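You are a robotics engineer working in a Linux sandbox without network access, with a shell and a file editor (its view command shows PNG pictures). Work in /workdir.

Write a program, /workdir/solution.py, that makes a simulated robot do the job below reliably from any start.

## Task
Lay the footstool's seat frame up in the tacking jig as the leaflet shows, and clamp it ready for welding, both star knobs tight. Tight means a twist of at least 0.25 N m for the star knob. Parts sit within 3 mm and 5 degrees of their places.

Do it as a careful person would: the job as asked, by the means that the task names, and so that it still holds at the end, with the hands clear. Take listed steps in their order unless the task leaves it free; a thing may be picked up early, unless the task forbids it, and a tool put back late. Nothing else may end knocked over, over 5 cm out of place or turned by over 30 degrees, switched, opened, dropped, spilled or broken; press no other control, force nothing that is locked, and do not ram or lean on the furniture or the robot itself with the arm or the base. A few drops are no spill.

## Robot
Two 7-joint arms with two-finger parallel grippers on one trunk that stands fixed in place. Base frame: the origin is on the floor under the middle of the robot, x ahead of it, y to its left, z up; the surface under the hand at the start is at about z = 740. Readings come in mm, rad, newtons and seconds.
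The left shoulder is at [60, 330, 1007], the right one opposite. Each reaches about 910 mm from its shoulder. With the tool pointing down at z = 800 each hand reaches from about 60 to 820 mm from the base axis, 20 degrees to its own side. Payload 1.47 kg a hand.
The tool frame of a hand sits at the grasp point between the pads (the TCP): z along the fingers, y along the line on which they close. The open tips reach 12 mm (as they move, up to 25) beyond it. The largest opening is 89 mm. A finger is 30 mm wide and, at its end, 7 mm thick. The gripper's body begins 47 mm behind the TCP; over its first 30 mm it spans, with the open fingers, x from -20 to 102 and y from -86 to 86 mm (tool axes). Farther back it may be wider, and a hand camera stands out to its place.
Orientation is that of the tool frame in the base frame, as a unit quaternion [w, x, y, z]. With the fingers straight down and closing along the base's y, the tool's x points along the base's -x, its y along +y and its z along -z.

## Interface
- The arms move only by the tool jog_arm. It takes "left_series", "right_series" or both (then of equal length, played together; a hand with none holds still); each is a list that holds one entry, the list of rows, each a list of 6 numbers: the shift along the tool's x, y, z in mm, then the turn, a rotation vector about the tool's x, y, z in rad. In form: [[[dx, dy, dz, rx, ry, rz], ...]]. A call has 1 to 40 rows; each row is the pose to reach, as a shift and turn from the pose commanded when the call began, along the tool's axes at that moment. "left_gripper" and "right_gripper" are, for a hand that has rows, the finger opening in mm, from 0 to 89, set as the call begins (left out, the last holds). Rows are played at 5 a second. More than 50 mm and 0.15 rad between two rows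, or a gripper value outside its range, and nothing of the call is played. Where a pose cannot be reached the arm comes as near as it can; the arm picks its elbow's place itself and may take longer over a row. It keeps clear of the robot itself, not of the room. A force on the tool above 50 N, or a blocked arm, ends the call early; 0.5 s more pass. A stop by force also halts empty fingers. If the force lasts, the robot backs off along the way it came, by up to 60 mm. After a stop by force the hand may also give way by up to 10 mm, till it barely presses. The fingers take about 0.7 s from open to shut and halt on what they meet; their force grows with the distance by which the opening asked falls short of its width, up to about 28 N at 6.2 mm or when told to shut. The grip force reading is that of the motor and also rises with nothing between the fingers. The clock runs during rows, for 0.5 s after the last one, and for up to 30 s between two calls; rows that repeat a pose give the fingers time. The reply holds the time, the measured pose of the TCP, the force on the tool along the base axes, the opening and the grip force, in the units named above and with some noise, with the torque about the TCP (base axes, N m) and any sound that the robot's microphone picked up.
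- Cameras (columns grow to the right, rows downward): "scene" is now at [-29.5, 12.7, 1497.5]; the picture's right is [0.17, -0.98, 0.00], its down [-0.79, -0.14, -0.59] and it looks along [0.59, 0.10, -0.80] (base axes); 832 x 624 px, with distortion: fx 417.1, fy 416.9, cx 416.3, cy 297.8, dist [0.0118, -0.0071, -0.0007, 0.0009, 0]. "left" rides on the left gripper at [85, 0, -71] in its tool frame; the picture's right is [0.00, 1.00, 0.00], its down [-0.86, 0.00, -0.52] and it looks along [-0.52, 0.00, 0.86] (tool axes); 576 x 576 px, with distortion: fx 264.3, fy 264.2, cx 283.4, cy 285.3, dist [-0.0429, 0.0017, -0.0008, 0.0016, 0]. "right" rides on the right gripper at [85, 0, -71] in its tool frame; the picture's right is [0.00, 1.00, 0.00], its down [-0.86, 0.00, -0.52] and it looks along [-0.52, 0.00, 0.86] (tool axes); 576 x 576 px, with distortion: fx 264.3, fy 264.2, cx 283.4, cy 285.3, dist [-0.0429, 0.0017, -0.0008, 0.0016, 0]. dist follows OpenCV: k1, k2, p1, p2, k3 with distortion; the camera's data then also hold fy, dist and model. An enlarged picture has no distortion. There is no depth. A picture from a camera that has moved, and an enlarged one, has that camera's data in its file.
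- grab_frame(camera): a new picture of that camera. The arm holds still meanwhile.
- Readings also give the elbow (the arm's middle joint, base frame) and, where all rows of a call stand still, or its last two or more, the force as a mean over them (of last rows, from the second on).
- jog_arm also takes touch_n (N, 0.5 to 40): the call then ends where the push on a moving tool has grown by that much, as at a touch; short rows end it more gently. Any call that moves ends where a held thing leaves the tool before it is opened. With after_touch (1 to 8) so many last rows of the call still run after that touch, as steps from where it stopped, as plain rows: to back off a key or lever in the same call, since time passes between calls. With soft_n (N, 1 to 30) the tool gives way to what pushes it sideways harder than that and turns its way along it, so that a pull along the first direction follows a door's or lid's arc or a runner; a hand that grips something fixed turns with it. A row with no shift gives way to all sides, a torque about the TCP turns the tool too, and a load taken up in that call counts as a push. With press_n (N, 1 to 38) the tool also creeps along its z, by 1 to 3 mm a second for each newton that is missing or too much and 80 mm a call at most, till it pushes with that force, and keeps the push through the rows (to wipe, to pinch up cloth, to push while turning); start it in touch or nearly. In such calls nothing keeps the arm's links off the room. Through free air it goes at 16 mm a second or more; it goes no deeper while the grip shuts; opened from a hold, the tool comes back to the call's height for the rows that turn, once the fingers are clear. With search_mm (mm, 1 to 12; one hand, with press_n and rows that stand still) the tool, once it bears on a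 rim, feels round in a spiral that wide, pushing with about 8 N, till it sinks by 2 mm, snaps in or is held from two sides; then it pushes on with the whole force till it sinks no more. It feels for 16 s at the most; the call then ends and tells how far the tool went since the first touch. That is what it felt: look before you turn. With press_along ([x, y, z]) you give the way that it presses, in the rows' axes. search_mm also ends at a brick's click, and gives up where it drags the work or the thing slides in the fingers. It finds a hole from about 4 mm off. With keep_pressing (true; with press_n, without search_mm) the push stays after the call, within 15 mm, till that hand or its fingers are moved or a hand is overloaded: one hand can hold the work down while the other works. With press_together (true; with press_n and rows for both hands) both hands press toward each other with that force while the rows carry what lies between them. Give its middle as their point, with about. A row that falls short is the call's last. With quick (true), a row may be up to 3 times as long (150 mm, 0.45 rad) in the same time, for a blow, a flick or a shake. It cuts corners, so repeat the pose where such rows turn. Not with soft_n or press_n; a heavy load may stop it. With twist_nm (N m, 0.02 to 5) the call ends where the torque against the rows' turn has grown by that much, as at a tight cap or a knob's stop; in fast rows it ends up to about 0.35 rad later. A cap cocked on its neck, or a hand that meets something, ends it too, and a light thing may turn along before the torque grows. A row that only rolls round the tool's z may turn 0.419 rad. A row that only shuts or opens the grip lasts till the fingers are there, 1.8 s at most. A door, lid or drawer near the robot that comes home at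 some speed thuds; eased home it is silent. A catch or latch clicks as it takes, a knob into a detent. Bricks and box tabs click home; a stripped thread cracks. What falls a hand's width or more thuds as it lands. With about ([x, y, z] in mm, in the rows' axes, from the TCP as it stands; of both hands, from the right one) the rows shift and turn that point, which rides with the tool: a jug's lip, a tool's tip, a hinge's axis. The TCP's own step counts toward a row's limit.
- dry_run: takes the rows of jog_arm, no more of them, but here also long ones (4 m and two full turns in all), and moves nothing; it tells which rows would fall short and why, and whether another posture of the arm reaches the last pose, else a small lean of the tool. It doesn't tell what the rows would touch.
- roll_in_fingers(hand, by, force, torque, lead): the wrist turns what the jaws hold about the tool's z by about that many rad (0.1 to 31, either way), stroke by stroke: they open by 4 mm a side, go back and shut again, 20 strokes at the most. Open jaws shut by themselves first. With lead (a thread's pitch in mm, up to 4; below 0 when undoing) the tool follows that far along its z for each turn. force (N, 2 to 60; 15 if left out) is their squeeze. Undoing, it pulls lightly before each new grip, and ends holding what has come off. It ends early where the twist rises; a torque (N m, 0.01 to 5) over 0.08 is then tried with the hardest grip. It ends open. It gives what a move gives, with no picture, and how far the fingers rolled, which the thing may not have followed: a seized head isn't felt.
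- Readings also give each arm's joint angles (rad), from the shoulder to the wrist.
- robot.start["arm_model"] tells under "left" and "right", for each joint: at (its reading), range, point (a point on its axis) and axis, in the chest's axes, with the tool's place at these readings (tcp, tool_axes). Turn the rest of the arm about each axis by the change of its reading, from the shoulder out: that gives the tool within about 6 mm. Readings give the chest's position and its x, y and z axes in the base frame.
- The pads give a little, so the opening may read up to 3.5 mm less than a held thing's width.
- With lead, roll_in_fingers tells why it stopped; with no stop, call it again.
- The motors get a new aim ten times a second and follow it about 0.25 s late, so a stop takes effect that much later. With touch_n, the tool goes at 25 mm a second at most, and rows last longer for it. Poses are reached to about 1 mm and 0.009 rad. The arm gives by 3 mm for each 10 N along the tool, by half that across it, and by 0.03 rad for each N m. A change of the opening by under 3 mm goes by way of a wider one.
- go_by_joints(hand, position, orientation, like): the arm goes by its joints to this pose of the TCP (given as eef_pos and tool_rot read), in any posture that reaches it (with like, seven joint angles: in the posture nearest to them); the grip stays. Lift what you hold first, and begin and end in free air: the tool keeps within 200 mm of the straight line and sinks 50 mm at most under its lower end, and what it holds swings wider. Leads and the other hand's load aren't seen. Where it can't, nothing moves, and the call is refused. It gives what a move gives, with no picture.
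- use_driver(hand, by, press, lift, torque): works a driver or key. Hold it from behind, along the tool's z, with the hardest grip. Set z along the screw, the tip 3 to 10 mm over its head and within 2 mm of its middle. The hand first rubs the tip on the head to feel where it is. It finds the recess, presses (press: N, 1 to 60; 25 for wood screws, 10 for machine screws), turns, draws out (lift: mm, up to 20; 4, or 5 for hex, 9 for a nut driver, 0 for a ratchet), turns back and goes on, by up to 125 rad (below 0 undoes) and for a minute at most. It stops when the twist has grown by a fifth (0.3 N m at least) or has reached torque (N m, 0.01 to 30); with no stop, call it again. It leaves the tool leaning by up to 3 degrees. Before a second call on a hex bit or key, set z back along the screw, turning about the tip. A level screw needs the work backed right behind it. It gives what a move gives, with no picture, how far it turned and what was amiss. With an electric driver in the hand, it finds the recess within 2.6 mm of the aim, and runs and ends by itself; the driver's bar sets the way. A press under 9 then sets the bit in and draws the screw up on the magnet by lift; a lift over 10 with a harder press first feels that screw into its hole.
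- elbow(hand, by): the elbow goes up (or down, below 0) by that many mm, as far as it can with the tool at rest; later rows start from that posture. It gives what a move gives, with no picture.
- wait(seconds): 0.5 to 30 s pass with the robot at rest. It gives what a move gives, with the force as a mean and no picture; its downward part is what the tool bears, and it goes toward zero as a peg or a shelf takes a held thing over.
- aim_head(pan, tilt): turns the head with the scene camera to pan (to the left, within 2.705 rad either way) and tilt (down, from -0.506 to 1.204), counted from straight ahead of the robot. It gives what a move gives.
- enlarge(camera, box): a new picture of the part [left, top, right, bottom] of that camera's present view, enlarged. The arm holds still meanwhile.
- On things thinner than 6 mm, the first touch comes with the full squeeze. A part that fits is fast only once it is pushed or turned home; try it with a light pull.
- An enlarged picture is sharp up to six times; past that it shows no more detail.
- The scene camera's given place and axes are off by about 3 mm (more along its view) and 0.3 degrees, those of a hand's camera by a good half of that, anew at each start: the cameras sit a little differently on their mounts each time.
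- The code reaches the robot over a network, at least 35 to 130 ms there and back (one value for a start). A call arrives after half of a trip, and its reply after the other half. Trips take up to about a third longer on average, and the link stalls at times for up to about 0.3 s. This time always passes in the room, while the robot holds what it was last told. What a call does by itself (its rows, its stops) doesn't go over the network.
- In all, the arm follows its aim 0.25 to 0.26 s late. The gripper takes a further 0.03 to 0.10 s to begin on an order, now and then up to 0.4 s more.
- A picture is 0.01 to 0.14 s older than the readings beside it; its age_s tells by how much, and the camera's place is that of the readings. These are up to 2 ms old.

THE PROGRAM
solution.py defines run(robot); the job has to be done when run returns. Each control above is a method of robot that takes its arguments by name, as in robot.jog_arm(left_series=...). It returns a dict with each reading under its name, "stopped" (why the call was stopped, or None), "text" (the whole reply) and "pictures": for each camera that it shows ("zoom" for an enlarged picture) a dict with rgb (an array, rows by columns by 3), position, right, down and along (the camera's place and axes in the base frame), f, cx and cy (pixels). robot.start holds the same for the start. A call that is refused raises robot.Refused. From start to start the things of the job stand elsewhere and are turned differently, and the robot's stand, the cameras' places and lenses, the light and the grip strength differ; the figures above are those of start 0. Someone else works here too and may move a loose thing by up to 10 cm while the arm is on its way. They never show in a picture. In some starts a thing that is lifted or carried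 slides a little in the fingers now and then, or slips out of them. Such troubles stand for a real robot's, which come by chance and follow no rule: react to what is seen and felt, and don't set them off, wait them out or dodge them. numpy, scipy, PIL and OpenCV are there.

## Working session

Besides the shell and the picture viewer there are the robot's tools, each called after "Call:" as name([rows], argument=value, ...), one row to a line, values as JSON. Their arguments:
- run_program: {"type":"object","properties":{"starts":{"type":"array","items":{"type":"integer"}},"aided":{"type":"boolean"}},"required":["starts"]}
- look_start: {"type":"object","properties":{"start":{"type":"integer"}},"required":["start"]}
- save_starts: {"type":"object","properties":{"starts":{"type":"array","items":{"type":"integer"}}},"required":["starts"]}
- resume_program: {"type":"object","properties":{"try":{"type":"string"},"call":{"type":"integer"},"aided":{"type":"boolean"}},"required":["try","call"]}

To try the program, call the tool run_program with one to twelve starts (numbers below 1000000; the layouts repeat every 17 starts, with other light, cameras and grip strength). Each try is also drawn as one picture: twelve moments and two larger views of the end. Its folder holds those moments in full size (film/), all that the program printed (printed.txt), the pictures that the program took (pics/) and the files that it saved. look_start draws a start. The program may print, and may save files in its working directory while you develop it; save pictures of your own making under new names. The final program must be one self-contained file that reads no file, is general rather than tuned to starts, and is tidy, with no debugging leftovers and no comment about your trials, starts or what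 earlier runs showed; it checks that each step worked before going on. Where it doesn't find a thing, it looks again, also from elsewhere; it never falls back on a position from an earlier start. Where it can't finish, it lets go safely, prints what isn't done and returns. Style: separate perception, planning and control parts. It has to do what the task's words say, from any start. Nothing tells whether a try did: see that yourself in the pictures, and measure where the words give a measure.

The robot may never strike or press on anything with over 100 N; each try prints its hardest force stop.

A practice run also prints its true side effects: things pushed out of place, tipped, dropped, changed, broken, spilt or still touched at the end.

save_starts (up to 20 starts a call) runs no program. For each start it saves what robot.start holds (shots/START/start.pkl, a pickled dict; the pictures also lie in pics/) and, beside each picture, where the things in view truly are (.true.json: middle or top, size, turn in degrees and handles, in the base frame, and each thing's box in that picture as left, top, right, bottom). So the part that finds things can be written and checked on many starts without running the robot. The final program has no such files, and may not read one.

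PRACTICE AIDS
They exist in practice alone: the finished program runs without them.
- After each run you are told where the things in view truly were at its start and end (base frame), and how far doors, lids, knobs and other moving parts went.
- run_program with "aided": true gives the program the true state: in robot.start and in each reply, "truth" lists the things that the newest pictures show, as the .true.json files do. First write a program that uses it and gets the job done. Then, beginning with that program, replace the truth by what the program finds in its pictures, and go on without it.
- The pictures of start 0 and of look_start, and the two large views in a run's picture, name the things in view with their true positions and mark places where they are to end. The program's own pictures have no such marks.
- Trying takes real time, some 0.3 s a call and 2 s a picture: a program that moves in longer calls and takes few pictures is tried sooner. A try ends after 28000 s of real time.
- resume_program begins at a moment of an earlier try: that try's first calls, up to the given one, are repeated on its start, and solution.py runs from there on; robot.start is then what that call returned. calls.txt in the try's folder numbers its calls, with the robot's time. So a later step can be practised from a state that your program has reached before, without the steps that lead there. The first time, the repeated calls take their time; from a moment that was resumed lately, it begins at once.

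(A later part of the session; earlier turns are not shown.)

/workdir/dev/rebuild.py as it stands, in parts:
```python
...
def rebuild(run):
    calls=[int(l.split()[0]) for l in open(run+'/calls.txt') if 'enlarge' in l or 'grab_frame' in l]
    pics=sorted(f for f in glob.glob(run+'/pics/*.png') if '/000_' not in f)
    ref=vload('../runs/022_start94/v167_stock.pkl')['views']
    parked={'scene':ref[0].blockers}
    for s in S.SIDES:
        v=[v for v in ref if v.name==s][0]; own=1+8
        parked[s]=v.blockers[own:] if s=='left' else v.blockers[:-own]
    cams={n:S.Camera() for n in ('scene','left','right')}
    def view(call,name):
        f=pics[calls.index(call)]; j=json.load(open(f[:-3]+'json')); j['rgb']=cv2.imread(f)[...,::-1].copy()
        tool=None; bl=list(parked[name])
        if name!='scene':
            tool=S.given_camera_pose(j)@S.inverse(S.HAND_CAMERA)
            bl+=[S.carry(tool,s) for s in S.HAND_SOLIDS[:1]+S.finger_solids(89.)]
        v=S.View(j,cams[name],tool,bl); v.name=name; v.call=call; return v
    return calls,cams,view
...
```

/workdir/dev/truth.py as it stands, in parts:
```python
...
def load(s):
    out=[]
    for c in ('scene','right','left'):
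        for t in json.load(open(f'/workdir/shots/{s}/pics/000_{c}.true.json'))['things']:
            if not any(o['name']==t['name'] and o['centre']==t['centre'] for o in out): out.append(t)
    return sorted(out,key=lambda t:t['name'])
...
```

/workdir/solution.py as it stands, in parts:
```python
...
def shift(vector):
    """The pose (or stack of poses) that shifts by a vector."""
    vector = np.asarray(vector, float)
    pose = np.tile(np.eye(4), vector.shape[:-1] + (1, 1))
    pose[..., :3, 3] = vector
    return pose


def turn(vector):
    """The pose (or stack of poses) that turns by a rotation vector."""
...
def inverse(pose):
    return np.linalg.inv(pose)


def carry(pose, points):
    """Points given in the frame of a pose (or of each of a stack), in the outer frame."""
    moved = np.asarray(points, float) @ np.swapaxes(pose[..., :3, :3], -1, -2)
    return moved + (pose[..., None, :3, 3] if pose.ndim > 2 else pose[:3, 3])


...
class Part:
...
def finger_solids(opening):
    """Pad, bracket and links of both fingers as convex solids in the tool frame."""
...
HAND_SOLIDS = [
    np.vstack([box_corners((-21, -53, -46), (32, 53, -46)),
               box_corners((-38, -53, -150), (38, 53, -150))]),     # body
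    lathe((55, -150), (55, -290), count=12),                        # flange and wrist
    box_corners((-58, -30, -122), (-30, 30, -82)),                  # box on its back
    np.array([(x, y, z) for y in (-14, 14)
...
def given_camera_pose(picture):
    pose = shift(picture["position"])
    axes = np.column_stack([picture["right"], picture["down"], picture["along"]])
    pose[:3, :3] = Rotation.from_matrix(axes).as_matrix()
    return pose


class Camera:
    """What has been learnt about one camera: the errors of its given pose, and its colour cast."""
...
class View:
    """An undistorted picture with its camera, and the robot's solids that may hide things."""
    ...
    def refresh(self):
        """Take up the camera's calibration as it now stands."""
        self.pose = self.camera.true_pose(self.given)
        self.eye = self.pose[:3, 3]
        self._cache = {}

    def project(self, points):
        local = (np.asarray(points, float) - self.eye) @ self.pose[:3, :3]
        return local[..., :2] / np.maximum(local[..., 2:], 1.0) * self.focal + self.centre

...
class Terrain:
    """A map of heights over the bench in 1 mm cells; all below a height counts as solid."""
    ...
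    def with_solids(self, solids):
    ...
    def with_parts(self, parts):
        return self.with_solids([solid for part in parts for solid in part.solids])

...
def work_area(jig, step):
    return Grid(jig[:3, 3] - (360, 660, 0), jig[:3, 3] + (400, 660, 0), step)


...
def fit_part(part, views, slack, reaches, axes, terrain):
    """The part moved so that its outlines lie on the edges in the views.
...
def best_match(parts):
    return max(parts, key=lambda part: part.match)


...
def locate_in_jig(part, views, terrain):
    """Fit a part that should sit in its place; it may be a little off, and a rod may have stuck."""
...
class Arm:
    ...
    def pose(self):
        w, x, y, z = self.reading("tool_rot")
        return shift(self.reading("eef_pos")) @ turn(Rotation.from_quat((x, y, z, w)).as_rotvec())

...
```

Call:
run_program(starts=[124,126,133,134,135,136,139,140,144,145,146,149])

```text
start 124: the program ran to its end; ended at 1592 s after 588 calls; force stops 0; side effects: none; picture: runs/030_start124/film.png
truly, at the start (base frame, mm): blue stop pin middle [546.0, 293.0, 772.0], turned 114.0 degrees; blue stop pin middle [618.0, 295.0, 772.0], turned 129.0 degrees; blue stop pin middle [426.0, 192.0, 762.0], turned -149.0 degrees; blue stop pin middle [414.0, 322.0, 762.0], turned 115.0 degrees; long tube middle [605.0, 195.0, 760.0], turned 0.0 degrees; short tube middle [521.0, 248.0, 760.0], turned 0.0 degrees; red clamp bar middle [754.0, 351.0, 756.0], turned -156.0 degrees; long tube middle [605.0, -215.0, 760.0], turned 0.0 degrees; short tube middle [689.0, 248.0, 760.0], turned 0.0 degrees; red clamp bar middle [665.0, -325.0, 756.0], turned 0.0 degrees; thin tube middle [448.0, -320.0, 757.0], turned 84.0 degrees; thin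 tube middle [661.0, -286.0, 757.0], turned 4.0 degrees; thin tube middle [447.0, -4.0, 757.0], turned -89.0 degrees; round leg socket middle [416.0, -432.0, 761.0], turned -26.0 degrees; round leg socket middle [799.0, -430.0, 761.0], turned 111.0 degrees; round leg socket middle [403.0, -108.0, 752.0], turned 88.0 degrees
truly, at the end (base frame, mm): blue stop pin middle [542.0, -121.0, 780.0], turned 46.0 degrees; blue stop pin middle [542.0, 100.0, 780.0], turned 24.0 degrees; blue stop pin middle [738.0, -120.0, 780.0], turned 121.0 degrees; blue stop pin middle [737.0, 99.0, 780.0], turned 55.0 degrees; long tube middle [720.0, -10.0, 776.0], turned 90.0 degrees; short tube middle [640.0, -140.0, 776.0], turned -180.0 degrees; red clamp bar middle [640.0, 67.0, 792.0], turned 180.0 degrees; long tube middle [560.0, -10.0, 776.0], turned 90.0 degrees; short tube middle [641.0, 120.0, 776.0], turned 1.0 degrees; red clamp bar middle [641.0, -87.0, 792.0], turned 0.0 degrees; thin tube middle [641.0, 35.0, 773.0], turned 0.0 degrees; thin tube middle [639.0, -10.0, 773.0], turned 0.0 degrees; thin tube middle [640.0, -55.0, 773.0], turned -180.0 degrees; round leg socket middle [584.0, -116.0, 787.0], turned 3.0 degrees; round leg socket middle [583.0, 97.0, 787.0], turned 141.0 degrees; round leg socket middle [697.0, 97.0, 787.0], turned -88.0 degrees
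Looking again, as the right arm was stopped: stopped in row 8 (right hand): the held thing left the tool; the commanded pose is now the measured one.
Looking again, as the right arm was stopped: stopped in row 21 (right hand): the held thing left the tool; the commanded pose is now the measured one.
Looking again, as the left arm was stopped: stopped in row 15 (left hand): the held thing left the tool; the commanded pose is now the measured one.
The frame is laid up and clamped.

start 126: the program ran to its end; ended at 1403 s after 554 calls; force stops 0; side effects: none; picture: runs/030_start126/film.png
truly, at the start (base frame, mm): blue stop pin middle [628.0, 338.0, 772.0], turned 18.0 degrees; blue stop pin middle [669.0, 451.0, 772.0], turned -162.0 degrees; blue stop pin middle [496.0, 203.0, 772.0], turned -66.0 degrees; blue stop pin middle [669.0, 347.0, 772.0], turned -115.0 degrees; long tube middle [605.0, 295.0, 760.0], turned 0.0 degrees; short tube middle [425.0, 303.0, 750.0], turned -90.0 degrees; red clamp bar middle [665.0, 405.0, 756.0], turned 0.0 degrees; long tube middle [605.0, -115.0, 760.0], turned 0.0 degrees; short tube middle [763.0, 349.0, 760.0], turned 171.0 degrees; red clamp bar middle [617.0, -227.0, 756.0], turned -171.0 degrees; thin tube middle [521.0, -168.0, 757.0], turned 0.0 degrees; thin tube middle [776.0, -337.0, 757.0], turned -179.0 degrees; thin tube middle [480.0, 96.0, 757.0], turned 92.0 degrees; round leg socket middle [811.0, -251.0, 761.0], turned -46.0 degrees; round leg socket middle [417.0, -209.0, 761.0], turned -167.0 degrees; round leg socket middle [626.0, -365.0, 761.0], turned -177.0 degrees
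truly, at the end (base frame, mm): blue stop pin middle [738.0, 200.0, 780.0], turned 166.0 degrees; blue stop pin middle [542.0, -20.0, 780.0], turned 124.0 degrees; blue stop pin middle [738.0, -19.0, 780.0], turned -156.0 degrees; blue stop pin middle [542.0, 200.0, 780.0], turned 124.0 degrees; long tube middle [720.0, 91.0, 776.0], turned 90.0 degrees; short tube middle [640.0, -40.0, 776.0], turned 0.0 degrees; red clamp bar middle [641.0, 169.0, 792.0], turned 0.0 degrees; long tube middle [559.0, 91.0, 776.0], turned 90.0 degrees; short tube middle [640.0, 221.0, 776.0], turned 180.0 degrees; red clamp bar middle [641.0, 12.0, 792.0], turned -180.0 degrees; thin tube middle [638.0, 90.0, 773.0], turned 0.0 degrees; thin tube middle [640.0, 135.0, 773.0], turned -180.0 degrees; thin tube middle [640.0, 45.0, 773.0], turned 0.0 degrees; round leg socket middle [697.0, -16.0, 787.0], turned -46.0 degrees; round leg socket middle [697.0, 196.0, 787.0], turned 74.0 degrees; round leg socket middle [583.0, -17.0, 787.0], turned -133.0 degrees
Looking again, as a long tube is not where it was.
Looking again, as the left arm was stopped: stopped in row 6 (left hand): the held thing left the tool; the commanded pose is now the measured one.
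The frame is laid up and clamped.

start 133: the program ran to its end; ended at 1273 s after 509 calls; force stops 0; side effects: none; picture: runs/030_start133/film.png
truly, at the start (base frame, mm): blue stop pin middle [404.0, 141.0, 772.0], turned 108.0 degrees; blue stop pin middle [415.0, 437.0, 762.0], turned 37.0 degrees; blue stop pin middle [748.0, 175.0, 747.0], turned -91.0 degrees; blue stop pin middle [356.0, 337.0, 747.0], turned 90.0 degrees; long tube middle [555.0, 195.0, 760.0], turned 0.0 degrees; short tube middle [471.0, 248.0, 760.0], turned 0.0 degrees; red clamp bar middle [615.0, 305.0, 756.0], turned 0.0 degrees; long tube middle [555.0, -215.0, 760.0], turned 0.0 degrees; short tube middle [639.0, 248.0, 760.0], turned 0.0 degrees; red clamp bar middle [615.0, -325.0, 756.0], turned 0.0 degrees; thin tube middle [471.0, -268.0, 757.0], turned 0.0 degrees; thin tube middle [754.0, -331.0, 747.0], turned -106.0 degrees; thin tube middle [427.0, -80.0, 757.0], turned -90.0 degrees; round leg socket middle [684.0, -456.0, 761.0], turned -137.0 degrees; round leg socket middle [537.0, -422.0, 771.0], turned 170.0 degrees; round leg socket middle [617.0, -279.0, 771.0], turned -133.0 degrees
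truly, at the end (base frame, mm): blue stop pin middle [688.0, -120.0, 780.0], turned 79.0 degrees; blue stop pin middle [688.0, 100.0, 780.0], turned -175.0 degrees; blue stop pin middle [492.0, -120.0, 780.0], turned 51.0 degrees; blue stop pin middle [492.0, 100.0, 780.0], turned -12.0 degrees; long tube middle [509.0, -9.0, 776.0], turned -90.0 degrees; short tube middle [591.0, 120.0, 776.0], turned 0.0 degrees; red clamp bar middle [591.0, 68.0, 792.0], turned 0.0 degrees; long tube middle [671.0, -10.0, 776.0], turned 90.0 degrees; short tube middle [590.0, -140.0, 776.0], turned 0.0 degrees; red clamp bar middle [590.0, -88.0, 792.0], turned 0.0 degrees; thin tube middle [591.0, -56.0, 773.0], turned 0.0 degrees; thin tube middle [591.0, -9.0, 773.0], turned -180.0 degrees; thin tube middle [590.0, 35.0, 773.0], turned 0.0 degrees; round leg socket middle [646.0, -116.0, 787.0], turned 165.0 degrees; round leg socket middle [533.0, 97.0, 787.0], turned 155.0 degrees; round leg socket middle [534.0, -117.0, 787.0], turned -103.0 degrees
The frame is laid up and clamped.

start 134: the program ran to its end; ended at 1320 s after 497 calls; force stops 0; side effects: none; picture: runs/030_start134/film.png
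truly, at the start (base frame, mm): blue stop pin middle [326.0, 507.0, 762.0], turned -10.0 degrees; blue stop pin middle [602.0, 468.0, 772.0], turned 153.0 degrees; blue stop pin middle [380.0, 460.0, 772.0], turned 21.0 degrees; blue stop pin middle [437.0, 290.0, 772.0], turned 107.0 degrees; long tube middle [505.0, 245.0, 760.0], turned 0.0 degrees; short tube middle [316.0, 395.0, 750.0], turned -88.0 degrees; red clamp bar middle [565.0, 355.0, 756.0], turned 0.0 degrees; long tube middle [505.0, -165.0, 760.0], turned 0.0 degrees; short tube middle [545.0, 314.0, 760.0], turned 6.0 degrees; red clamp bar middle [565.0, -275.0, 756.0], turned 0.0 degrees; thin tube middle [366.0, -60.0, 757.0], turned 91.0 degrees; thin tube middle [655.0, -208.0, 757.0], turned 171.0 degrees; thin tube middle [361.0, 134.0, 757.0], turned 103.0 degrees; round leg socket middle [381.0, -371.0, 771.0], turned -106.0 degrees; round leg socket middle [317.0, -3.0, 761.0], turned -48.0 degrees; round leg socket middle [686.0, -317.0, 761.0], turned 164.0 degrees
truly, at the end (base frame, mm): blue stop pin middle [637.0, -70.0, 780.0], turned -116.0 degrees; blue stop pin middle [443.0, -70.0, 780.0], turned 138.0 degrees; blue stop pin middle [638.0, 150.0, 780.0], turned 108.0 degrees; blue stop pin middle [443.0, 150.0, 780.0], turned 122.0 degrees; long tube middle [460.0, 40.0, 776.0], turned -90.0 degrees; short tube middle [540.0, -90.0, 776.0], turned 0.0 degrees; red clamp bar middle [540.0, 119.0, 792.0], turned 0.0 degrees; long tube middle [620.0, 40.0, 776.0], turned 90.0 degrees; short tube middle [540.0, 170.0, 776.0], turned 0.0 degrees; red clamp bar middle [540.0, -38.0, 792.0], turned 0.0 degrees; thin tube middle [540.0, 85.0, 773.0], turned 180.0 degrees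; thin tube middle [540.0, 41.0, 773.0], turned -180.0 degrees; thin tube middle [540.0, -5.0, 773.0], turned 0.0 degrees; round leg socket middle [483.0, -66.0, 787.0], turned -16.0 degrees; round leg socket middle [597.0, 146.0, 787.0], turned 162.0 degrees; round leg socket middle [596.0, -66.0, 787.0], turned 119.0 degrees
Looking again, as the fingers touched something on the way to a long tube.
The frame is laid up and clamped.

start 135: the program ran to its end; ended at 1233 s after 480 calls; force stops 0; side effects: none; picture: runs/030_start135/film.png
truly, at the start (base frame, mm): blue stop pin middle [415.0, 550.0, 747.0], turned 2.0 degrees; blue stop pin middle [480.0, 529.0, 762.0], turned -16.0 degrees; blue stop pin middle [326.0, 259.0, 762.0], turned -85.0 degrees; blue stop pin middle [574.0, 528.0, 762.0], turned -166.0 degrees; long tube middle [505.0, 295.0, 760.0], turned 0.0 degrees; short tube middle [341.0, 165.0, 760.0], turned -105.0 degrees; red clamp bar middle [565.0, 405.0, 756.0], turned 0.0 degrees; long tube middle [505.0, -115.0, 760.0], turned 0.0 degrees; short tube middle [589.0, 348.0, 760.0], turned 0.0 degrees; red clamp bar middle [668.0, -230.0, 756.0], turned 10.0 degrees; thin tube middle [401.0, -243.0, 757.0], turned 33.0 degrees; thin tube middle [589.0, -168.0, 757.0], turned 0.0 degrees; thin tube middle [361.0, -13.0, 757.0], turned -72.0 degrees; round leg socket middle [615.0, -323.0, 771.0], turned -13.0 degrees; round leg socket middle [542.0, -253.0, 771.0], turned -112.0 degrees; round leg socket middle [520.0, -312.0, 771.0], turned -15.0 degrees
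truly, at the end (base frame, mm): blue stop pin middle [638.0, 200.0, 780.0], turned 116.0 degrees; blue stop pin middle [638.0, -20.0, 780.0], turned -77.0 degrees; blue stop pin middle [442.0, 201.0, 780.0], turned -40.0 degrees; blue stop pin middle [442.0, -19.0, 780.0], turned 165.0 degrees; long tube middle [621.0, 90.0, 776.0], turned 90.0 degrees; short tube middle [539.0, -40.0, 776.0], turned -180.0 degrees; red clamp bar middle [539.0, 168.0, 792.0], turned 0.0 degrees; long tube middle [459.0, 90.0, 776.0], turned -90.0 degrees; short tube middle [541.0, 220.0, 776.0], turned 0.0 degrees; red clamp bar middle [541.0, 13.0, 792.0], turned 0.0 degrees; thin tube middle [541.0, 45.0, 773.0], turned -180.0 degrees; thin tube middle [539.0, 90.0, 773.0], turned 0.0 degrees; thin tube middle [540.0, 135.0, 773.0], turned 0.0 degrees; round leg socket middle [483.0, -17.0, 787.0], turned -43.0 degrees; round leg socket middle [484.0, 196.0, 787.0], turned -7.0 degrees; round leg socket middle [596.0, 197.0, 787.0], turned 90.0 degrees
The frame is laid up and clamped.

start 136: the program ran to its end; ended at 1355 s after 546 calls; force stops 0; side effects: none; picture: runs/030_start136/film.png
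truly, at the start (base frame, mm): blue stop pin middle [438.0, 390.0, 772.0], turned 119.0 degrees; blue stop pin middle [408.0, 352.0, 772.0], turned 75.0 degrees; blue stop pin middle [498.0, 394.0, 772.0], turned -63.0 degrees; blue stop pin middle [479.0, 528.0, 762.0], turned -130.0 degrees; long tube middle [555.0, 295.0, 760.0], turned 0.0 degrees; short tube middle [400.0, 450.0, 760.0], turned -89.0 degrees; red clamp bar middle [652.0, 426.0, 756.0], turned -175.0 degrees; long tube middle [555.0, -115.0, 760.0], turned 0.0 degrees; short tube middle [639.0, 348.0, 760.0], turned 0.0 degrees; red clamp bar middle [615.0, -225.0, 756.0], turned 0.0 degrees; thin tube middle [523.0, -359.0, 747.0], turned -176.0 degrees; thin tube middle [639.0, -168.0, 757.0], turned 0.0 degrees; thin tube middle [369.0, -66.0, 747.0], turned 89.0 degrees; round leg socket middle [754.0, -202.0, 761.0], turned 53.0 degrees; round leg socket middle [437.0, -197.0, 771.0], turned 99.0 degrees; round leg socket middle [715.0, -362.0, 761.0], turned 40.0 degrees
truly, at the end (base frame, mm): blue stop pin middle [688.0, -20.0, 780.0], turned -45.0 degrees; blue stop pin middle [688.0, 201.0, 780.0], turned 31.0 degrees; blue stop pin middle [492.0, -20.0, 780.0], turned -16.0 degrees; blue stop pin middle [492.0, 200.0, 780.0], turned -116.0 degrees; long tube middle [509.0, 90.0, 776.0], turned -90.0 degrees; short tube middle [591.0, 221.0, 776.0], turned 180.0 degrees; red clamp bar middle [590.0, 168.0, 792.0], turned -180.0 degrees; long tube middle [670.0, 90.0, 776.0], turned -90.0 degrees; short tube middle [589.0, -39.0, 776.0], turned 0.0 degrees; red clamp bar middle [590.0, 13.0, 792.0], turned 0.0 degrees; thin tube middle [589.0, 90.0, 773.0], turned -180.0 degrees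; thin tube middle [589.0, 45.0, 773.0], turned 0.0 degrees; thin tube middle [591.0, 136.0, 773.0], turned -180.0 degrees; round leg socket middle [534.0, 197.0, 787.0], turned 111.0 degrees; round leg socket middle [646.0, 196.0, 787.0], turned -19.0 degrees; round leg socket middle [646.0, -16.0, 787.0], turned 176.0 degrees
Looking again, as a star knob is not where it was.
The frame is laid up and clamped.

start 139: the program ran to its end; ended at 1511 s after 563 calls; force stops 0; side effects: none; picture: runs/030_start139/film.png
truly, at the start (base frame, mm): blue stop pin middle [371.0, 266.0, 762.0], turned 149.0 degrees; blue stop pin middle [411.0, 270.0, 772.0], turned 126.0 degrees; blue stop pin middle [393.0, 74.0, 772.0], turned -163.0 degrees; blue stop pin middle [360.0, 111.0, 747.0], turned 88.0 degrees; long tube middle [566.0, 149.0, 760.0], turned 0.0 degrees; short tube middle [471.0, 198.0, 760.0], turned 0.0 degrees; red clamp bar middle [659.0, 295.0, 756.0], turned -163.0 degrees; long tube middle [555.0, -265.0, 760.0], turned 0.0 degrees; short tube middle [732.0, 205.0, 759.0], turned 7.0 degrees; red clamp bar middle [615.0, -375.0, 756.0], turned 0.0 degrees; thin tube middle [471.0, -318.0, 757.0], turned 0.0 degrees; thin tube middle [639.0, -318.0, 757.0], turned 0.0 degrees; thin tube middle [408.0, -99.0, 757.0], turned -49.0 degrees; round leg socket middle [421.0, -423.0, 771.0], turned -121.0 degrees; round leg socket middle [371.0, -194.0, 761.0], turned 93.0 degrees; round leg socket middle [473.0, -455.0, 771.0], turned 176.0 degrees
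truly, at the end (base frame, mm): blue stop pin middle [688.0, -170.0, 780.0], turned -14.0 degrees; blue stop pin middle [492.0, -170.0, 780.0], turned -114.0 degrees; blue stop pin middle [492.0, 50.0, 780.0], turned -119.0 degrees; blue stop pin middle [687.0, 50.0, 780.0], turned -6.0 degrees; long tube middle [509.0, -60.0, 776.0], turned -90.0 degrees; short tube middle [588.0, -190.0, 776.0], turned 0.0 degrees; red clamp bar middle [590.0, 18.0, 792.0], turned -180.0 degrees; long tube middle [670.0, -59.0, 776.0], turned -90.0 degrees; short tube middle [589.0, 70.0, 776.0], turned 0.0 degrees; red clamp bar middle [590.0, -138.0, 792.0], turned 0.0 degrees; thin tube middle [590.0, -14.0, 773.0], turned -180.0 degrees; thin tube middle [590.0, -59.0, 773.0], turned 0.0 degrees; thin tube middle [591.0, -105.0, 773.0], turned -180.0 degrees; round leg socket middle [534.0, 47.0, 787.0], turned -76.0 degrees; round leg socket middle [647.0, 46.0, 787.0], turned 123.0 degrees; round leg socket middle [646.0, -166.0, 787.0], turned 116.0 degrees
Looking again, as the right arm was stopped: stopped in row 11 (right hand): the held thing left the tool; the commanded pose is now the measured one.
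Looking again, as the fingers touched something on the way to a short tube.
The frame is laid up and clamped.

start 140: the program ran to its end; ended at 1567 s after 610 calls; force stops 0; side effects: none; picture: runs/030_start140/film.png
truly, at the start (base frame, mm): blue stop pin middle [232.0, 139.0, 762.0], turned -42.0 degrees; blue stop pin middle [269.0, 409.0, 772.0], turned -166.0 degrees; blue stop pin middle [214.0, 216.0, 762.0], turned -145.0 degrees; blue stop pin middle [208.0, 423.0, 762.0], turned -100.0 degrees; long tube middle [405.0, 195.0, 760.0], turned 0.0 degrees; short tube middle [321.0, 248.0, 760.0], turned 0.0 degrees; red clamp bar middle [443.0, 433.0, 746.0], turned -2.0 degrees; long tube middle [552.0, -370.0, 760.0], turned 3.0 degrees; short tube middle [532.0, 343.0, 760.0], turned -34.0 degrees; red clamp bar middle [465.0, -325.0, 756.0], turned 0.0 degrees; thin tube middle [223.0, -387.0, 747.0], turned 96.0 degrees; thin tube middle [489.0, -268.0, 757.0], turned 0.0 degrees; thin tube middle [277.0, -80.0, 757.0], turned -90.0 degrees; round leg socket middle [432.0, -435.0, 771.0], turned 113.0 degrees; round leg socket middle [241.0, -91.0, 771.0], turned -159.0 degrees; round leg socket middle [324.0, -394.0, 771.0], turned 43.0 degrees
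truly, at the end (base frame, mm): blue stop pin middle [538.0, 100.0, 780.0], turned 3.0 degrees; blue stop pin middle [342.0, -120.0, 780.0], turned -166.0 degrees; blue stop pin middle [538.0, -121.0, 780.0], turned 95.0 degrees; blue stop pin middle [342.0, 100.0, 780.0], turned 125.0 degrees; long tube middle [359.0, -10.0, 776.0], turned 90.0 degrees; short tube middle [440.0, 120.0, 776.0], turned 0.0 degrees; red clamp bar middle [440.0, -87.0, 792.0], turned -180.0 degrees; long tube middle [521.0, -10.0, 776.0], turned 90.0 degrees; short tube middle [440.0, -140.0, 776.0], turned 0.0 degrees; red clamp bar middle [440.0, 68.0, 792.0], turned 0.0 degrees; thin tube middle [440.0, -9.0, 773.0], turned 0.0 degrees; thin tube middle [439.0, -55.0, 773.0], turned -180.0 degrees; thin tube middle [440.0, 35.0, 773.0], turned -180.0 degrees; round leg socket middle [497.0, -116.0, 787.0], turned 7.0 degrees; round leg socket middle [498.0, 97.0, 787.0], turned 81.0 degrees; round leg socket middle [383.0, 96.0, 787.0], turned -151.0 degrees
Looking again, as the fingers missed a short tube.
The frame is laid up and clamped.

start 144: the program ran to its end; ended at 1738 s after 696 calls; force stops 0; side effects: none; picture: runs/030_start144/film.png
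truly, at the start (base frame, mm): blue stop pin middle [642.0, 542.0, 747.0], turned 172.0 degrees; blue stop pin middle [671.0, 556.0, 762.0], turned 2.0 degrees; blue stop pin middle [780.0, 283.0, 762.0], turned 16.0 degrees; blue stop pin middle [589.0, 420.0, 772.0], turned 132.0 degrees; long tube middle [605.0, 295.0, 760.0], turned 0.0 degrees; short tube middle [521.0, 348.0, 760.0], turned 0.0 degrees; red clamp bar middle [742.0, 460.0, 756.0], turned -150.0 degrees; long tube middle [605.0, -115.0, 760.0], turned 0.0 degrees; short tube middle [476.0, 140.0, 760.0], turned 72.0 degrees; red clamp bar middle [868.0, -251.0, 746.0], turned 90.0 degrees; thin tube middle [521.0, -168.0, 757.0], turned 0.0 degrees; thin tube middle [689.0, -168.0, 757.0], turned 0.0 degrees; thin tube middle [412.0, 153.0, 747.0], turned -91.0 degrees; round leg socket middle [628.0, -337.0, 771.0], turned 58.0 degrees; round leg socket middle [464.0, -364.0, 761.0], turned 6.0 degrees; round leg socket middle [699.0, -218.0, 771.0], turned -88.0 degrees
truly, at the end (base frame, mm): blue stop pin middle [738.0, 200.0, 780.0], turned 50.0 degrees; blue stop pin middle [542.0, -19.0, 780.0], turned -28.0 degrees; blue stop pin middle [737.0, -19.0, 780.0], turned 61.0 degrees; blue stop pin middle [542.0, 201.0, 780.0], turned 12.0 degrees; long tube middle [721.0, 90.0, 776.0], turned 90.0 degrees; short tube middle [641.0, 220.0, 776.0], turned 0.0 degrees; red clamp bar middle [640.0, 168.0, 792.0], turned -180.0 degrees; long tube middle [559.0, 90.0, 776.0], turned 90.0 degrees; short tube middle [639.0, -39.0, 776.0], turned 0.0 degrees; red clamp bar middle [639.0, 12.0, 792.0], turned 0.0 degrees; thin tube middle [641.0, 135.0, 773.0], turned -180.0 degrees; thin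 tube middle [639.0, 45.0, 773.0], turned 0.0 degrees; thin tube middle [639.0, 90.0, 773.0], turned 0.0 degrees; round leg socket middle [584.0, -16.0, 787.0], turned 73.0 degrees; round leg socket middle [697.0, -17.0, 787.0], turned -101.0 degrees; round leg socket middle [584.0, 197.0, 787.0], turned 0.0 degrees
Looking again, as the fingers touched something on the way to a long tube.
Looking again, as the fingertips did not land on a clamp bar.
The frame is laid up and clamped.

start 145: the program ran to its end; ended at 1564 s after 643 calls; force stops 0; side effects: none; picture: runs/030_start145/film.png
truly, at the start (base frame, mm): blue stop pin middle [778.0, 306.0, 772.0], turned 83.0 degrees; blue stop pin middle [516.0, 14.0, 772.0], turned 141.0 degrees; blue stop pin middle [578.0, 311.0, 772.0], turned -70.0 degrees; blue stop pin middle [732.0, 271.0, 772.0], turned -90.0 degrees; long tube middle [655.0, 95.0, 760.0], turned 0.0 degrees; short tube middle [498.0, 245.0, 760.0], turned 97.0 degrees; red clamp bar middle [715.0, 205.0, 756.0], turned 0.0 degrees; long tube middle [655.0, -315.0, 760.0], turned 0.0 degrees; short tube middle [739.0, 148.0, 760.0], turned 0.0 degrees; red clamp bar middle [715.0, -425.0, 756.0], turned 0.0 degrees; thin tube middle [524.0, -557.0, 747.0], turned 4.0 degrees; thin tube middle [739.0, -368.0, 757.0], turned 0.0 degrees; thin tube middle [469.0, -242.0, 747.0], turned -84.0 degrees; round leg socket middle [516.0, -424.0, 771.0], turned 58.0 degrees; round leg socket middle [701.0, -553.0, 761.0], turned -178.0 degrees; round leg socket middle [845.0, -455.0, 761.0], turned 166.0 degrees
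truly, at the end (base frame, mm): blue stop pin middle [592.0, -220.0, 780.0], turned -7.0 degrees; blue stop pin middle [788.0, -220.0, 780.0], turned 141.0 degrees; blue stop pin middle [592.0, 0.0, 780.0], turned -11.0 degrees; blue stop pin middle [788.0, 1.0, 780.0], turned 149.0 degrees; long tube middle [771.0, -110.0, 776.0], turned 90.0 degrees; short tube middle [689.0, -240.0, 776.0], turned 0.0 degrees; red clamp bar middle [690.0, -32.0, 792.0], turned 0.0 degrees; long tube middle [609.0, -110.0, 776.0], turned -90.0 degrees; short tube middle [689.0, 20.0, 776.0], turned 0.0 degrees; red clamp bar middle [690.0, -188.0, 792.0], turned 0.0 degrees; thin tube middle [691.0, -65.0, 773.0], turned 0.0 degrees; thin tube middle [690.0, -155.0, 773.0], turned 0.0 degrees; thin tube middle [689.0, -110.0, 773.0], turned 0.0 degrees; round leg socket middle [634.0, -216.0, 787.0], turned 58.0 degrees; round leg socket middle [747.0, -4.0, 787.0], turned -73.0 degrees; round leg socket middle [747.0, -216.0, 787.0], turned 151.0 degrees
Looking again, as a long tube does not seem to sit in its place.
Looking again, as the right arm was stopped: stopped in row 1 (right hand): the held thing left the tool; the commanded pose is now the measured one.
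Looking again, as the knob has left the fingers.
The frame is laid up and clamped.

start 146: the program ran to its end; ended at 1440 s after 551 calls; force stops 0; side effects: none; picture: runs/030_start146/film.png
truly, at the start (base frame, mm): blue stop pin middle [487.0, 441.0, 762.0], turned -180.0 degrees; blue stop pin middle [707.0, 353.0, 772.0], turned 96.0 degrees; blue stop pin middle [469.0, 293.0, 762.0], turned 134.0 degrees; blue stop pin middle [578.0, 327.0, 772.0], turned -112.0 degrees; long tube middle [655.0, 195.0, 760.0], turned 0.0 degrees; short tube middle [517.0, 90.0, 760.0], turned -70.0 degrees; red clamp bar middle [715.0, 305.0, 756.0], turned 0.0 degrees; long tube middle [655.0, -215.0, 760.0], turned 0.0 degrees; short tube middle [667.0, 242.0, 760.0], turned 176.0 degrees; red clamp bar middle [715.0, -325.0, 756.0], turned 0.0 degrees; thin tube middle [526.0, -347.0, 757.0], turned -177.0 degrees; thin tube middle [739.0, -268.0, 757.0], turned 0.0 degrees; thin tube middle [503.0, -93.0, 757.0], turned 112.0 degrees; round leg socket middle [463.0, -390.0, 761.0], turned -41.0 degrees; round leg socket middle [539.0, -458.0, 761.0], turned -165.0 degrees; round leg socket middle [690.0, -372.0, 771.0], turned 107.0 degrees
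truly, at the end (base frame, mm): blue stop pin middle [592.0, 100.0, 780.0], turned -135.0 degrees; blue stop pin middle [592.0, -120.0, 780.0], turned -9.0 degrees; blue stop pin middle [788.0, -120.0, 780.0], turned 90.0 degrees; blue stop pin middle [788.0, 101.0, 780.0], turned 128.0 degrees; long tube middle [771.0, -9.0, 776.0], turned 90.0 degrees; short tube middle [690.0, -139.0, 776.0], turned 180.0 degrees; red clamp bar middle [690.0, 69.0, 792.0], turned 0.0 degrees; long tube middle [609.0, -9.0, 776.0], turned 90.0 degrees; short tube middle [690.0, 121.0, 776.0], turned -180.0 degrees; red clamp bar middle [690.0, -87.0, 792.0], turned 0.0 degrees; thin tube middle [690.0, 35.0, 773.0], turned 0.0 degrees; thin tube middle [691.0, -9.0, 773.0], turned 0.0 degrees; thin tube middle [690.0, -55.0, 773.0], turned 0.0 degrees; round leg socket middle [746.0, 97.0, 787.0], turned -33.0 degrees; round leg socket middle [633.0, 96.0, 787.0], turned -85.0 degrees; round leg socket middle [634.0, -116.0, 787.0], turned 165.0 degrees
Looking again, as a star knob did not stay where it was set down.
The frame is laid up and clamped.

start 149: the program ran to its end; ended at 1783 s after 694 calls; force stops 0; side effects: none; picture: runs/030_start149/film.png
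truly, at the start (base frame, mm): blue stop pin middle [460.0, 173.0, 762.0], turned -91.0 degrees; blue stop pin middle [456.0, 88.0, 747.0], turned 90.0 degrees; blue stop pin middle [526.0, 88.0, 772.0], turned -140.0 degrees; blue stop pin middle [648.0, 361.0, 772.0], turned 37.0 degrees; long tube middle [691.0, 146.0, 760.0], turned 1.0 degrees; short tube middle [571.0, 198.0, 760.0], turned 0.0 degrees; red clamp bar middle [715.0, 255.0, 756.0], turned 0.0 degrees; long tube middle [655.0, -265.0, 760.0], turned 0.0 degrees; short tube middle [739.0, 198.0, 760.0], turned 0.0 degrees; red clamp bar middle [915.0, -396.0, 746.0], turned 71.0 degrees; thin tube middle [571.0, -318.0, 757.0], turned 0.0 degrees; thin tube middle [718.0, -500.0, 747.0], turned 178.0 degrees; thin tube middle [525.0, -173.0, 757.0], turned 111.0 degrees; round leg socket middle [540.0, -448.0, 771.0], turned 108.0 degrees; round leg socket middle [470.0, -344.0, 761.0], turned -179.0 degrees; round leg socket middle [738.0, -358.0, 771.0], turned 44.0 degrees
truly, at the end (base frame, mm): blue stop pin middle [788.0, -170.0, 780.0], turned -32.0 degrees; blue stop pin middle [592.0, -169.0, 780.0], turned 162.0 degrees; blue stop pin middle [788.0, 50.0, 780.0], turned -96.0 degrees; blue stop pin middle [592.0, 50.0, 780.0], turned 126.0 degrees; long tube middle [771.0, -60.0, 776.0], turned 90.0 degrees; short tube middle [689.0, -190.0, 776.0], turned 0.0 degrees; red clamp bar middle [689.0, 19.0, 792.0], turned 0.0 degrees; long tube middle [609.0, -60.0, 776.0], turned 90.0 degrees; short tube middle [688.0, 70.0, 776.0], turned 0.0 degrees; red clamp bar middle [690.0, -137.0, 792.0], turned 0.0 degrees; thin tube middle [691.0, -60.0, 773.0], turned 0.0 degrees; thin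 tube middle [689.0, -105.0, 773.0], turned 180.0 degrees; thin tube middle [690.0, -14.0, 773.0], turned 180.0 degrees; round leg socket middle [633.0, 46.0, 787.0], turned 122.0 degrees; round leg socket middle [746.0, -166.0, 787.0], turned 75.0 degrees; round leg socket middle [746.0, 48.0, 787.0], turned 149.0 degrees
Looking again, as a stop pin would not go into its place.
Looking again, as the left arm was stopped: out of reach.
The frame is laid up and clamped.
```

```bash
cd /workdir; python3 dev/endviews.py 'runs/030*' dev/end030.png; for d in runs/030*; do echo ${d##*start} $(grep roll_in $d/calls.txt | awk '{printf "%s@%.0f ",$1,$2}'); done; sed -n '/roll_in/,$p' runs/030_start145/calls.txt | awk '{printf "%s@%.0f%s ", $1,$2,substr($4,1,3)}' | cut -c1-1500
```

```text
124 530@1224 531@1285 532@1321 555@1425 556@1489 557@1524
126 495@1034 496@1097 497@1133 522@1240 523@1303 524@1338
133 455@923 456@985 457@1021 476@1119 477@1183 478@1208
134 443@939 444@999 445@1058 465@1161 466@1224 467@1260
135 425@884 426@947 427@971 448@1074 449@1138 450@1173
136 454@889 455@954 456@988 514@1197 515@1260 516@1294
139 474@1024 475@1088 476@1124 530@1306 531@1368 532@1433 533@1447
140 557@1216 558@1278 559@1313 578@1408 579@1472 580@1508
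144 606@1303 607@1366 608@1401 663@1575 664@1637 665@1673
145 533@1082 534@1144 535@1178 577@1327 578@1329 613@1475 614@1499
146 482@1039 483@1102 484@1138 520@1275 521@1339 522@1374
149 597@1284 598@1347 599@1382 661@1617 662@1680 663@1716
533@1082rol 534@1144rol 535@1178rol 536@1180jog 537@1180enl 538@1180enl 539@1187jog 540@1195jog 541@1198jog 542@1198enl 543@1199jog 544@1202jog 545@1203jog 546@1205jog 547@1209jog 548@1209enl 549@1209enl 550@1211jog 551@1214jog 552@1215jog 553@1217jog 554@1217enl 555@1217enl 556@1224jog 557@1228jog 558@1232jog 559@1232enl 560@1233jog 561@1234jog 562@1235jog 563@1238jog 564@1240jog 565@1243jog 566@1248jog 567@1251jog 568@1251enl 569@1251enl 570@1256jog 571@1256enl 572@1256enl 573@1257jog 574@1259jog 575@1260jog 576@1263jog 577@1327rol 578@1329rol 579@1331jog 580@1336jog 581@1338go_ 582@1340go_ 583@1340enl 584@1340enl 585@1345jog 586@1346enl 587@1349jog 588@1349enl 589@1355jog 590@1355enl 591@1359jog 592@1359enl 593@1364jog 594@1364enl 595@1369jog 596@1374jog 597@1374enl 598@1378jog 599@1378enl 600@1383jog 601@1385jog 602@1385enl 603@1387jog 604@1387enl 605@1391jog 606@1391enl 607@1396jog 608@1405jog 609@1405enl 610@1406jog 611@1410jog 612@1411jog 613@1475rol 614@1499rol 615@1501jog 616@1501enl 617@1501enl 618@1507jog 619@1507enl 620@1508enl 621@1512jog 622@1512enl 623@1516jog 624@1516enl 625@1522jog 626@1522enl 627@1526jog 628@1526enl 629@1531jog 630@1531enl 631@1536jog 632@1541jog 633@1541enl 634@1545jog 635@1545enl 636@1550jog 637@1552jog 638@1552enl 639@1554jog 640@1554enl 641@1558jog 642@1558enl 643@1564jog 
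```

View /workdir/dev/end030.png

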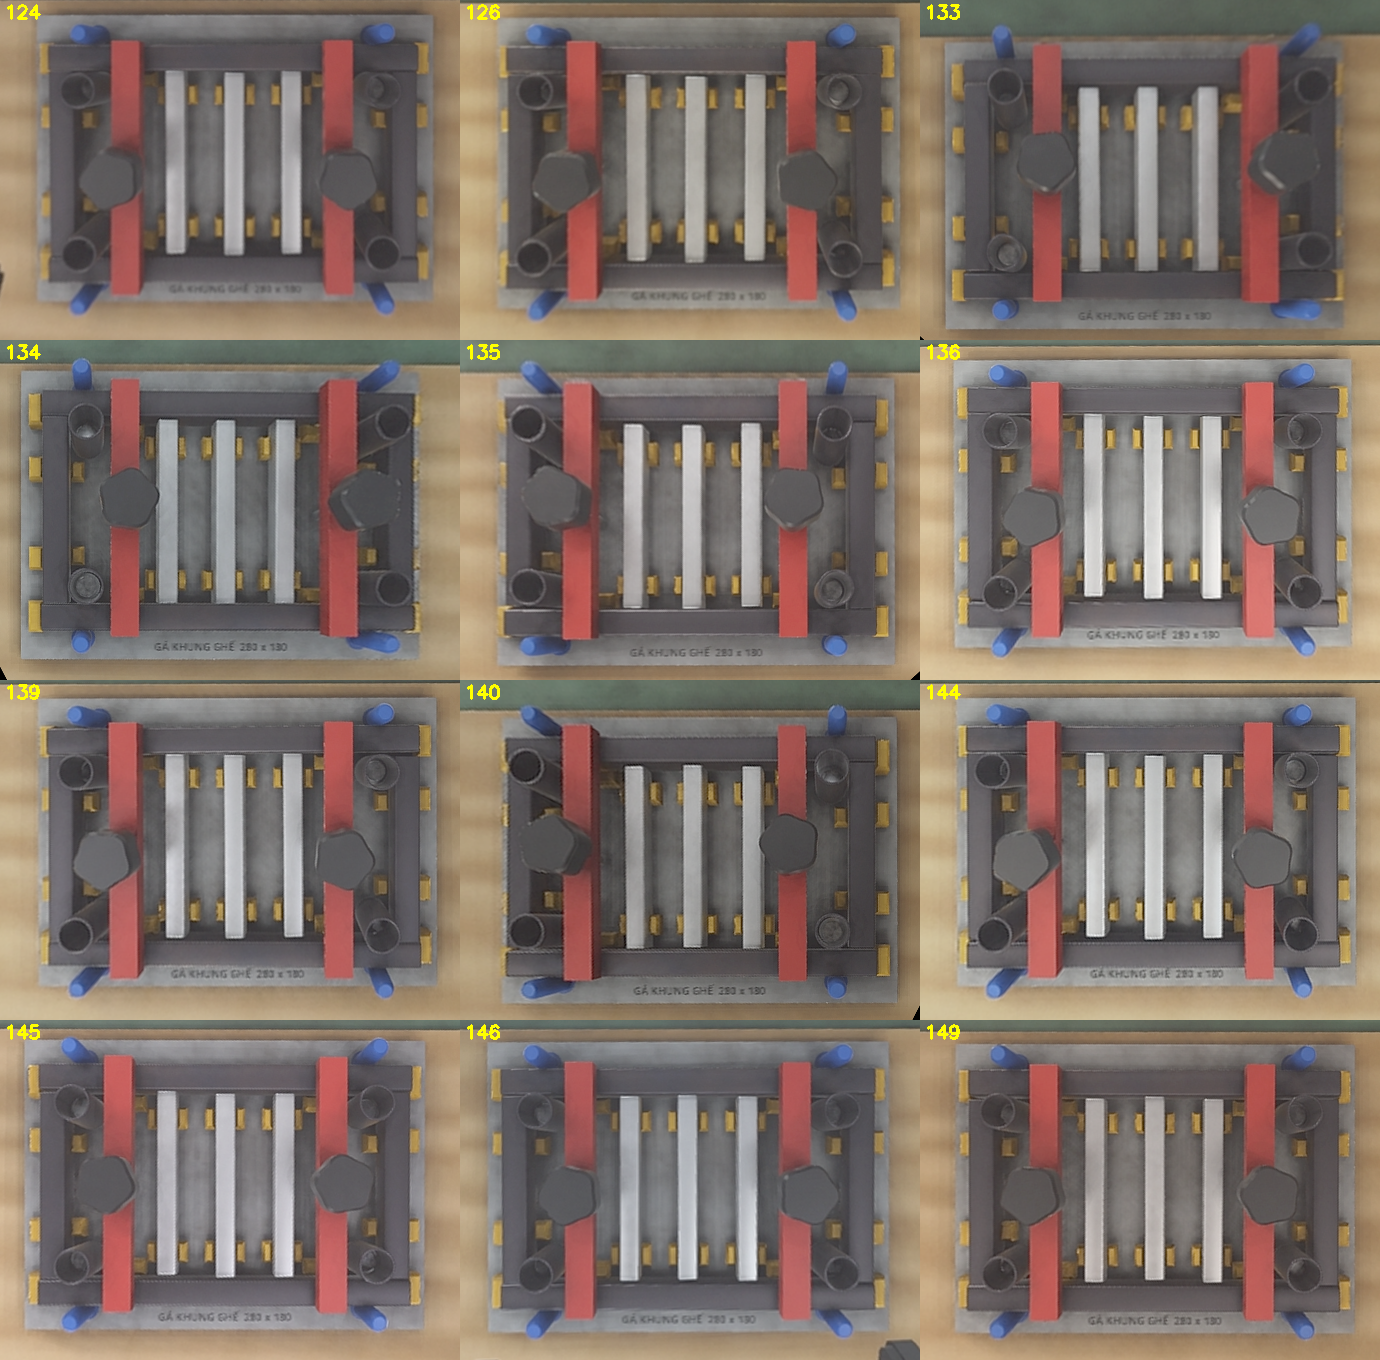

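```bash
cd /workdir/dev && cat > t50.py <<'EOF'
# knobs and sockets at the end of unlogged runs, measured against the bars in the same pictures
from vload import *
import glob,json,re
from dataclasses import replace
JIG={0:(590,90),1:(590,90),2:(590,40),3:(590,-60),4:(440,-10),5:(640,-10),11:(640,-10),6:(590,-10),14:(590,-10),7:(640,90),8:(640,90),9:(690,-110),10:(690,-10),12:(690,-60),13:(690,-60),15:(540,40),16:(540,90)}
for d in sorted(glob.glob(sys.argv[1])):
    n=int(d.split('start')[1]); jig=S.shift((*JIG[n%17],766.))
    parts=[S.Part(k,jig@p,1.,i) for k in S.LEAFLET_ORDER for i,p in enumerate(k.places)]
    grid=S.work_area(jig,1.); bare=S.Terrain(grid,np.zeros(grid.shape,np.float32)).with_solids([S.carry(jig,s) for s in S.JIG_SOLIDS])
    around=lambda p:bare.with_parts([o for o in parts if o is not p])
    ter={id(p):around(p) for p in parts if p.kind in (S.BAR,S.THIN_TUBE,S.KNOB,S.SOCKET,S.PIN)}
    views=[]
    for f in sorted(glob.glob(d+'/pics/*.png'),key=lambda s:int(re.findall(r'(\d+)_\w+\.png',s)[0]))[-12:]:
        j=json.load(open(f[:-3]+'json')); j['rgb']=cv2.imread(f)[...,::-1].copy(); cam=S.Camera(); tool=None; bl=[]
        if j['position'][2]<1400:
            tool=S.given_camera_pose(j)@S.inverse(S.HAND_CAMERA); bl=[S.carry(tool,s) for s in S.HAND_SOLIDS[:1]+S.finger_solids(89.)]
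        v=S.View(j,cam,tool,bl); px=v.project(jig[:3,3])
        if (px<60).any() or (px>v.size-60).any(): continue
        for _ in range(2):      # take out this picture's own offset by the bars, thin tubes and pins
            fs=[(S.fit_part(p,[v],(3,3,.01,1e-3,1e-3,1e-3),(6,4,2),np.eye(4),ter[id(p)]),p) for p in parts if p.kind in (S.BAR,S.THIN_TUBE,S.PIN)]
            fs=[a.middle-p.middle for a,p in fs if a.match>.5]
            if fs: cam.base_error[:3]+=np.median(fs,0); v.refresh()
        if len(fs)>2: views.append(v)
    out=[]
    for p in parts:
        if p.kind is S.KNOB:
            s=S.best_match(S.fit_part(replace(p,pose=S.shift(r*S.Z)@p.pose@S.turn(a*S.Z)),views,(2,2,3,.01,.01,.3),(4,2.5,1.5),np.eye(4),ter[id(p)]) for r in (0,4,8) for a in (0,.42,.84))
            out.append(f'knob {(s.middle-p.middle).round(1)} {s.match:.2f}')
    so=[np.linalg.norm(S.locate_in_jig(p,views,ter[id(p)]).middle-p.middle) for p in parts if p.kind is S.SOCKET]
    print(n,len(views),out,'sockets off by at most %.1f'%max(so),flush=True)
EOF
python3 t50.py '../runs/030*'; cd ..; md5sum solution.py runs/030_start*/solution.py | cut -c1-32 | sort | uniq -c; python3 dev/lint.py; grep -n -i "start [0-9]\|trial\|debug\|todo\|earlier run" solution.py; cat runs/030*/printed.txt | sed 's/stopped in row [0-9]* ([a-z ]*): //; s/the \(left\|right\) arm/an arm/' | sort | uniq -c | sort -rn | cut -c1-120; grep -l "held thing left" runs/030*/printed.txt | wc -l
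```

```text
124 6 ['knob [ 0.   0.4 -0.2] 0.64', 'knob [-0.  -0.5 -0.1] 0.61'] sockets off by at most 1.9
126 7 ['knob [-0.2 -0.9  1. ] 0.60', 'knob [0.  0.4 0.3] 0.67'] sockets off by at most 1.7
133 7 ['knob [-0.1  0.  -0.7] 0.60', 'knob [-0.2  0.3 -0.4] 0.64'] sockets off by at most 2.0
134 7 ['knob [ 0.1  0.2 -0. ] 0.72', 'knob [ 0.2  0.  -0. ] 0.70'] sockets off by at most 1.7
135 8 ['knob [-0.1 -0.4 -0. ] 0.64', 'knob [-0.5  0.5 -0.1] 0.65'] sockets off by at most 1.8
136 8 ['knob [ 0.3  0.2 -0.3] 0.70', 'knob [-0.1  0.4 -0.2] 0.64'] sockets off by at most 2.6
139 7 ['knob [ 0.4 -0.1  0.3] 0.64', 'knob [-0.1  0.1 -0.1] 0.68'] sockets off by at most 2.6
140 7 ['knob [ 0.3 -0.1 -0. ] 0.67', 'knob [ 0.3 -0.4 -0.3] 0.68'] sockets off by at most 2.2
144 8 ['knob [ 0.4 -0.  -0. ] 0.59', 'knob [ 0.1  0.3 -0.1] 0.67'] sockets off by at most 1.9
145 6 ['knob [ 0.1  0.3 -0.6] 0.63', 'knob [-0.  -0.1  0.1] 0.64'] sockets off by at most 2.3
146 6 ['knob [ 0.  -0.2 -0.3] 0.59', 'knob [-0.5  0.1 -0.4] 0.66'] sockets off by at most 1.7
149 7 ['knob [ 0.2 -0.3 -0.4] 0.63', 'knob [0.  0.3 0.1] 0.63'] sockets off by at most 2.2
     13 01364ee18513a0b4fb25f4bb755f9719
2380 lines; triple blank: 0
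     12 The frame is laid up and clamped.
      6 Looking again, as an arm was stopped: the held thing left the tool; the commanded pose is now the measured one.
      2 Looking again, as the fingers touched something on the way to a long tube.
      1 Looking again, as the knob has left the fingers.
      1 Looking again, as the fingertips did not land on a clamp bar.
      1 Looking again, as the fingers touched something on the way to a short tube.
      1 Looking again, as the fingers missed a short tube.
      1 Looking again, as an arm was stopped: out of reach.
      1 Looking again, as a stop pin would not go into its place.
      1 Looking again, as a star knob is not where it was.
      1 Looking again, as a star knob did not stay where it was set down.
      1 Looking again, as a long tube is not where it was.
      1 Looking again, as a long tube does not seem to sit in its place.
4
```

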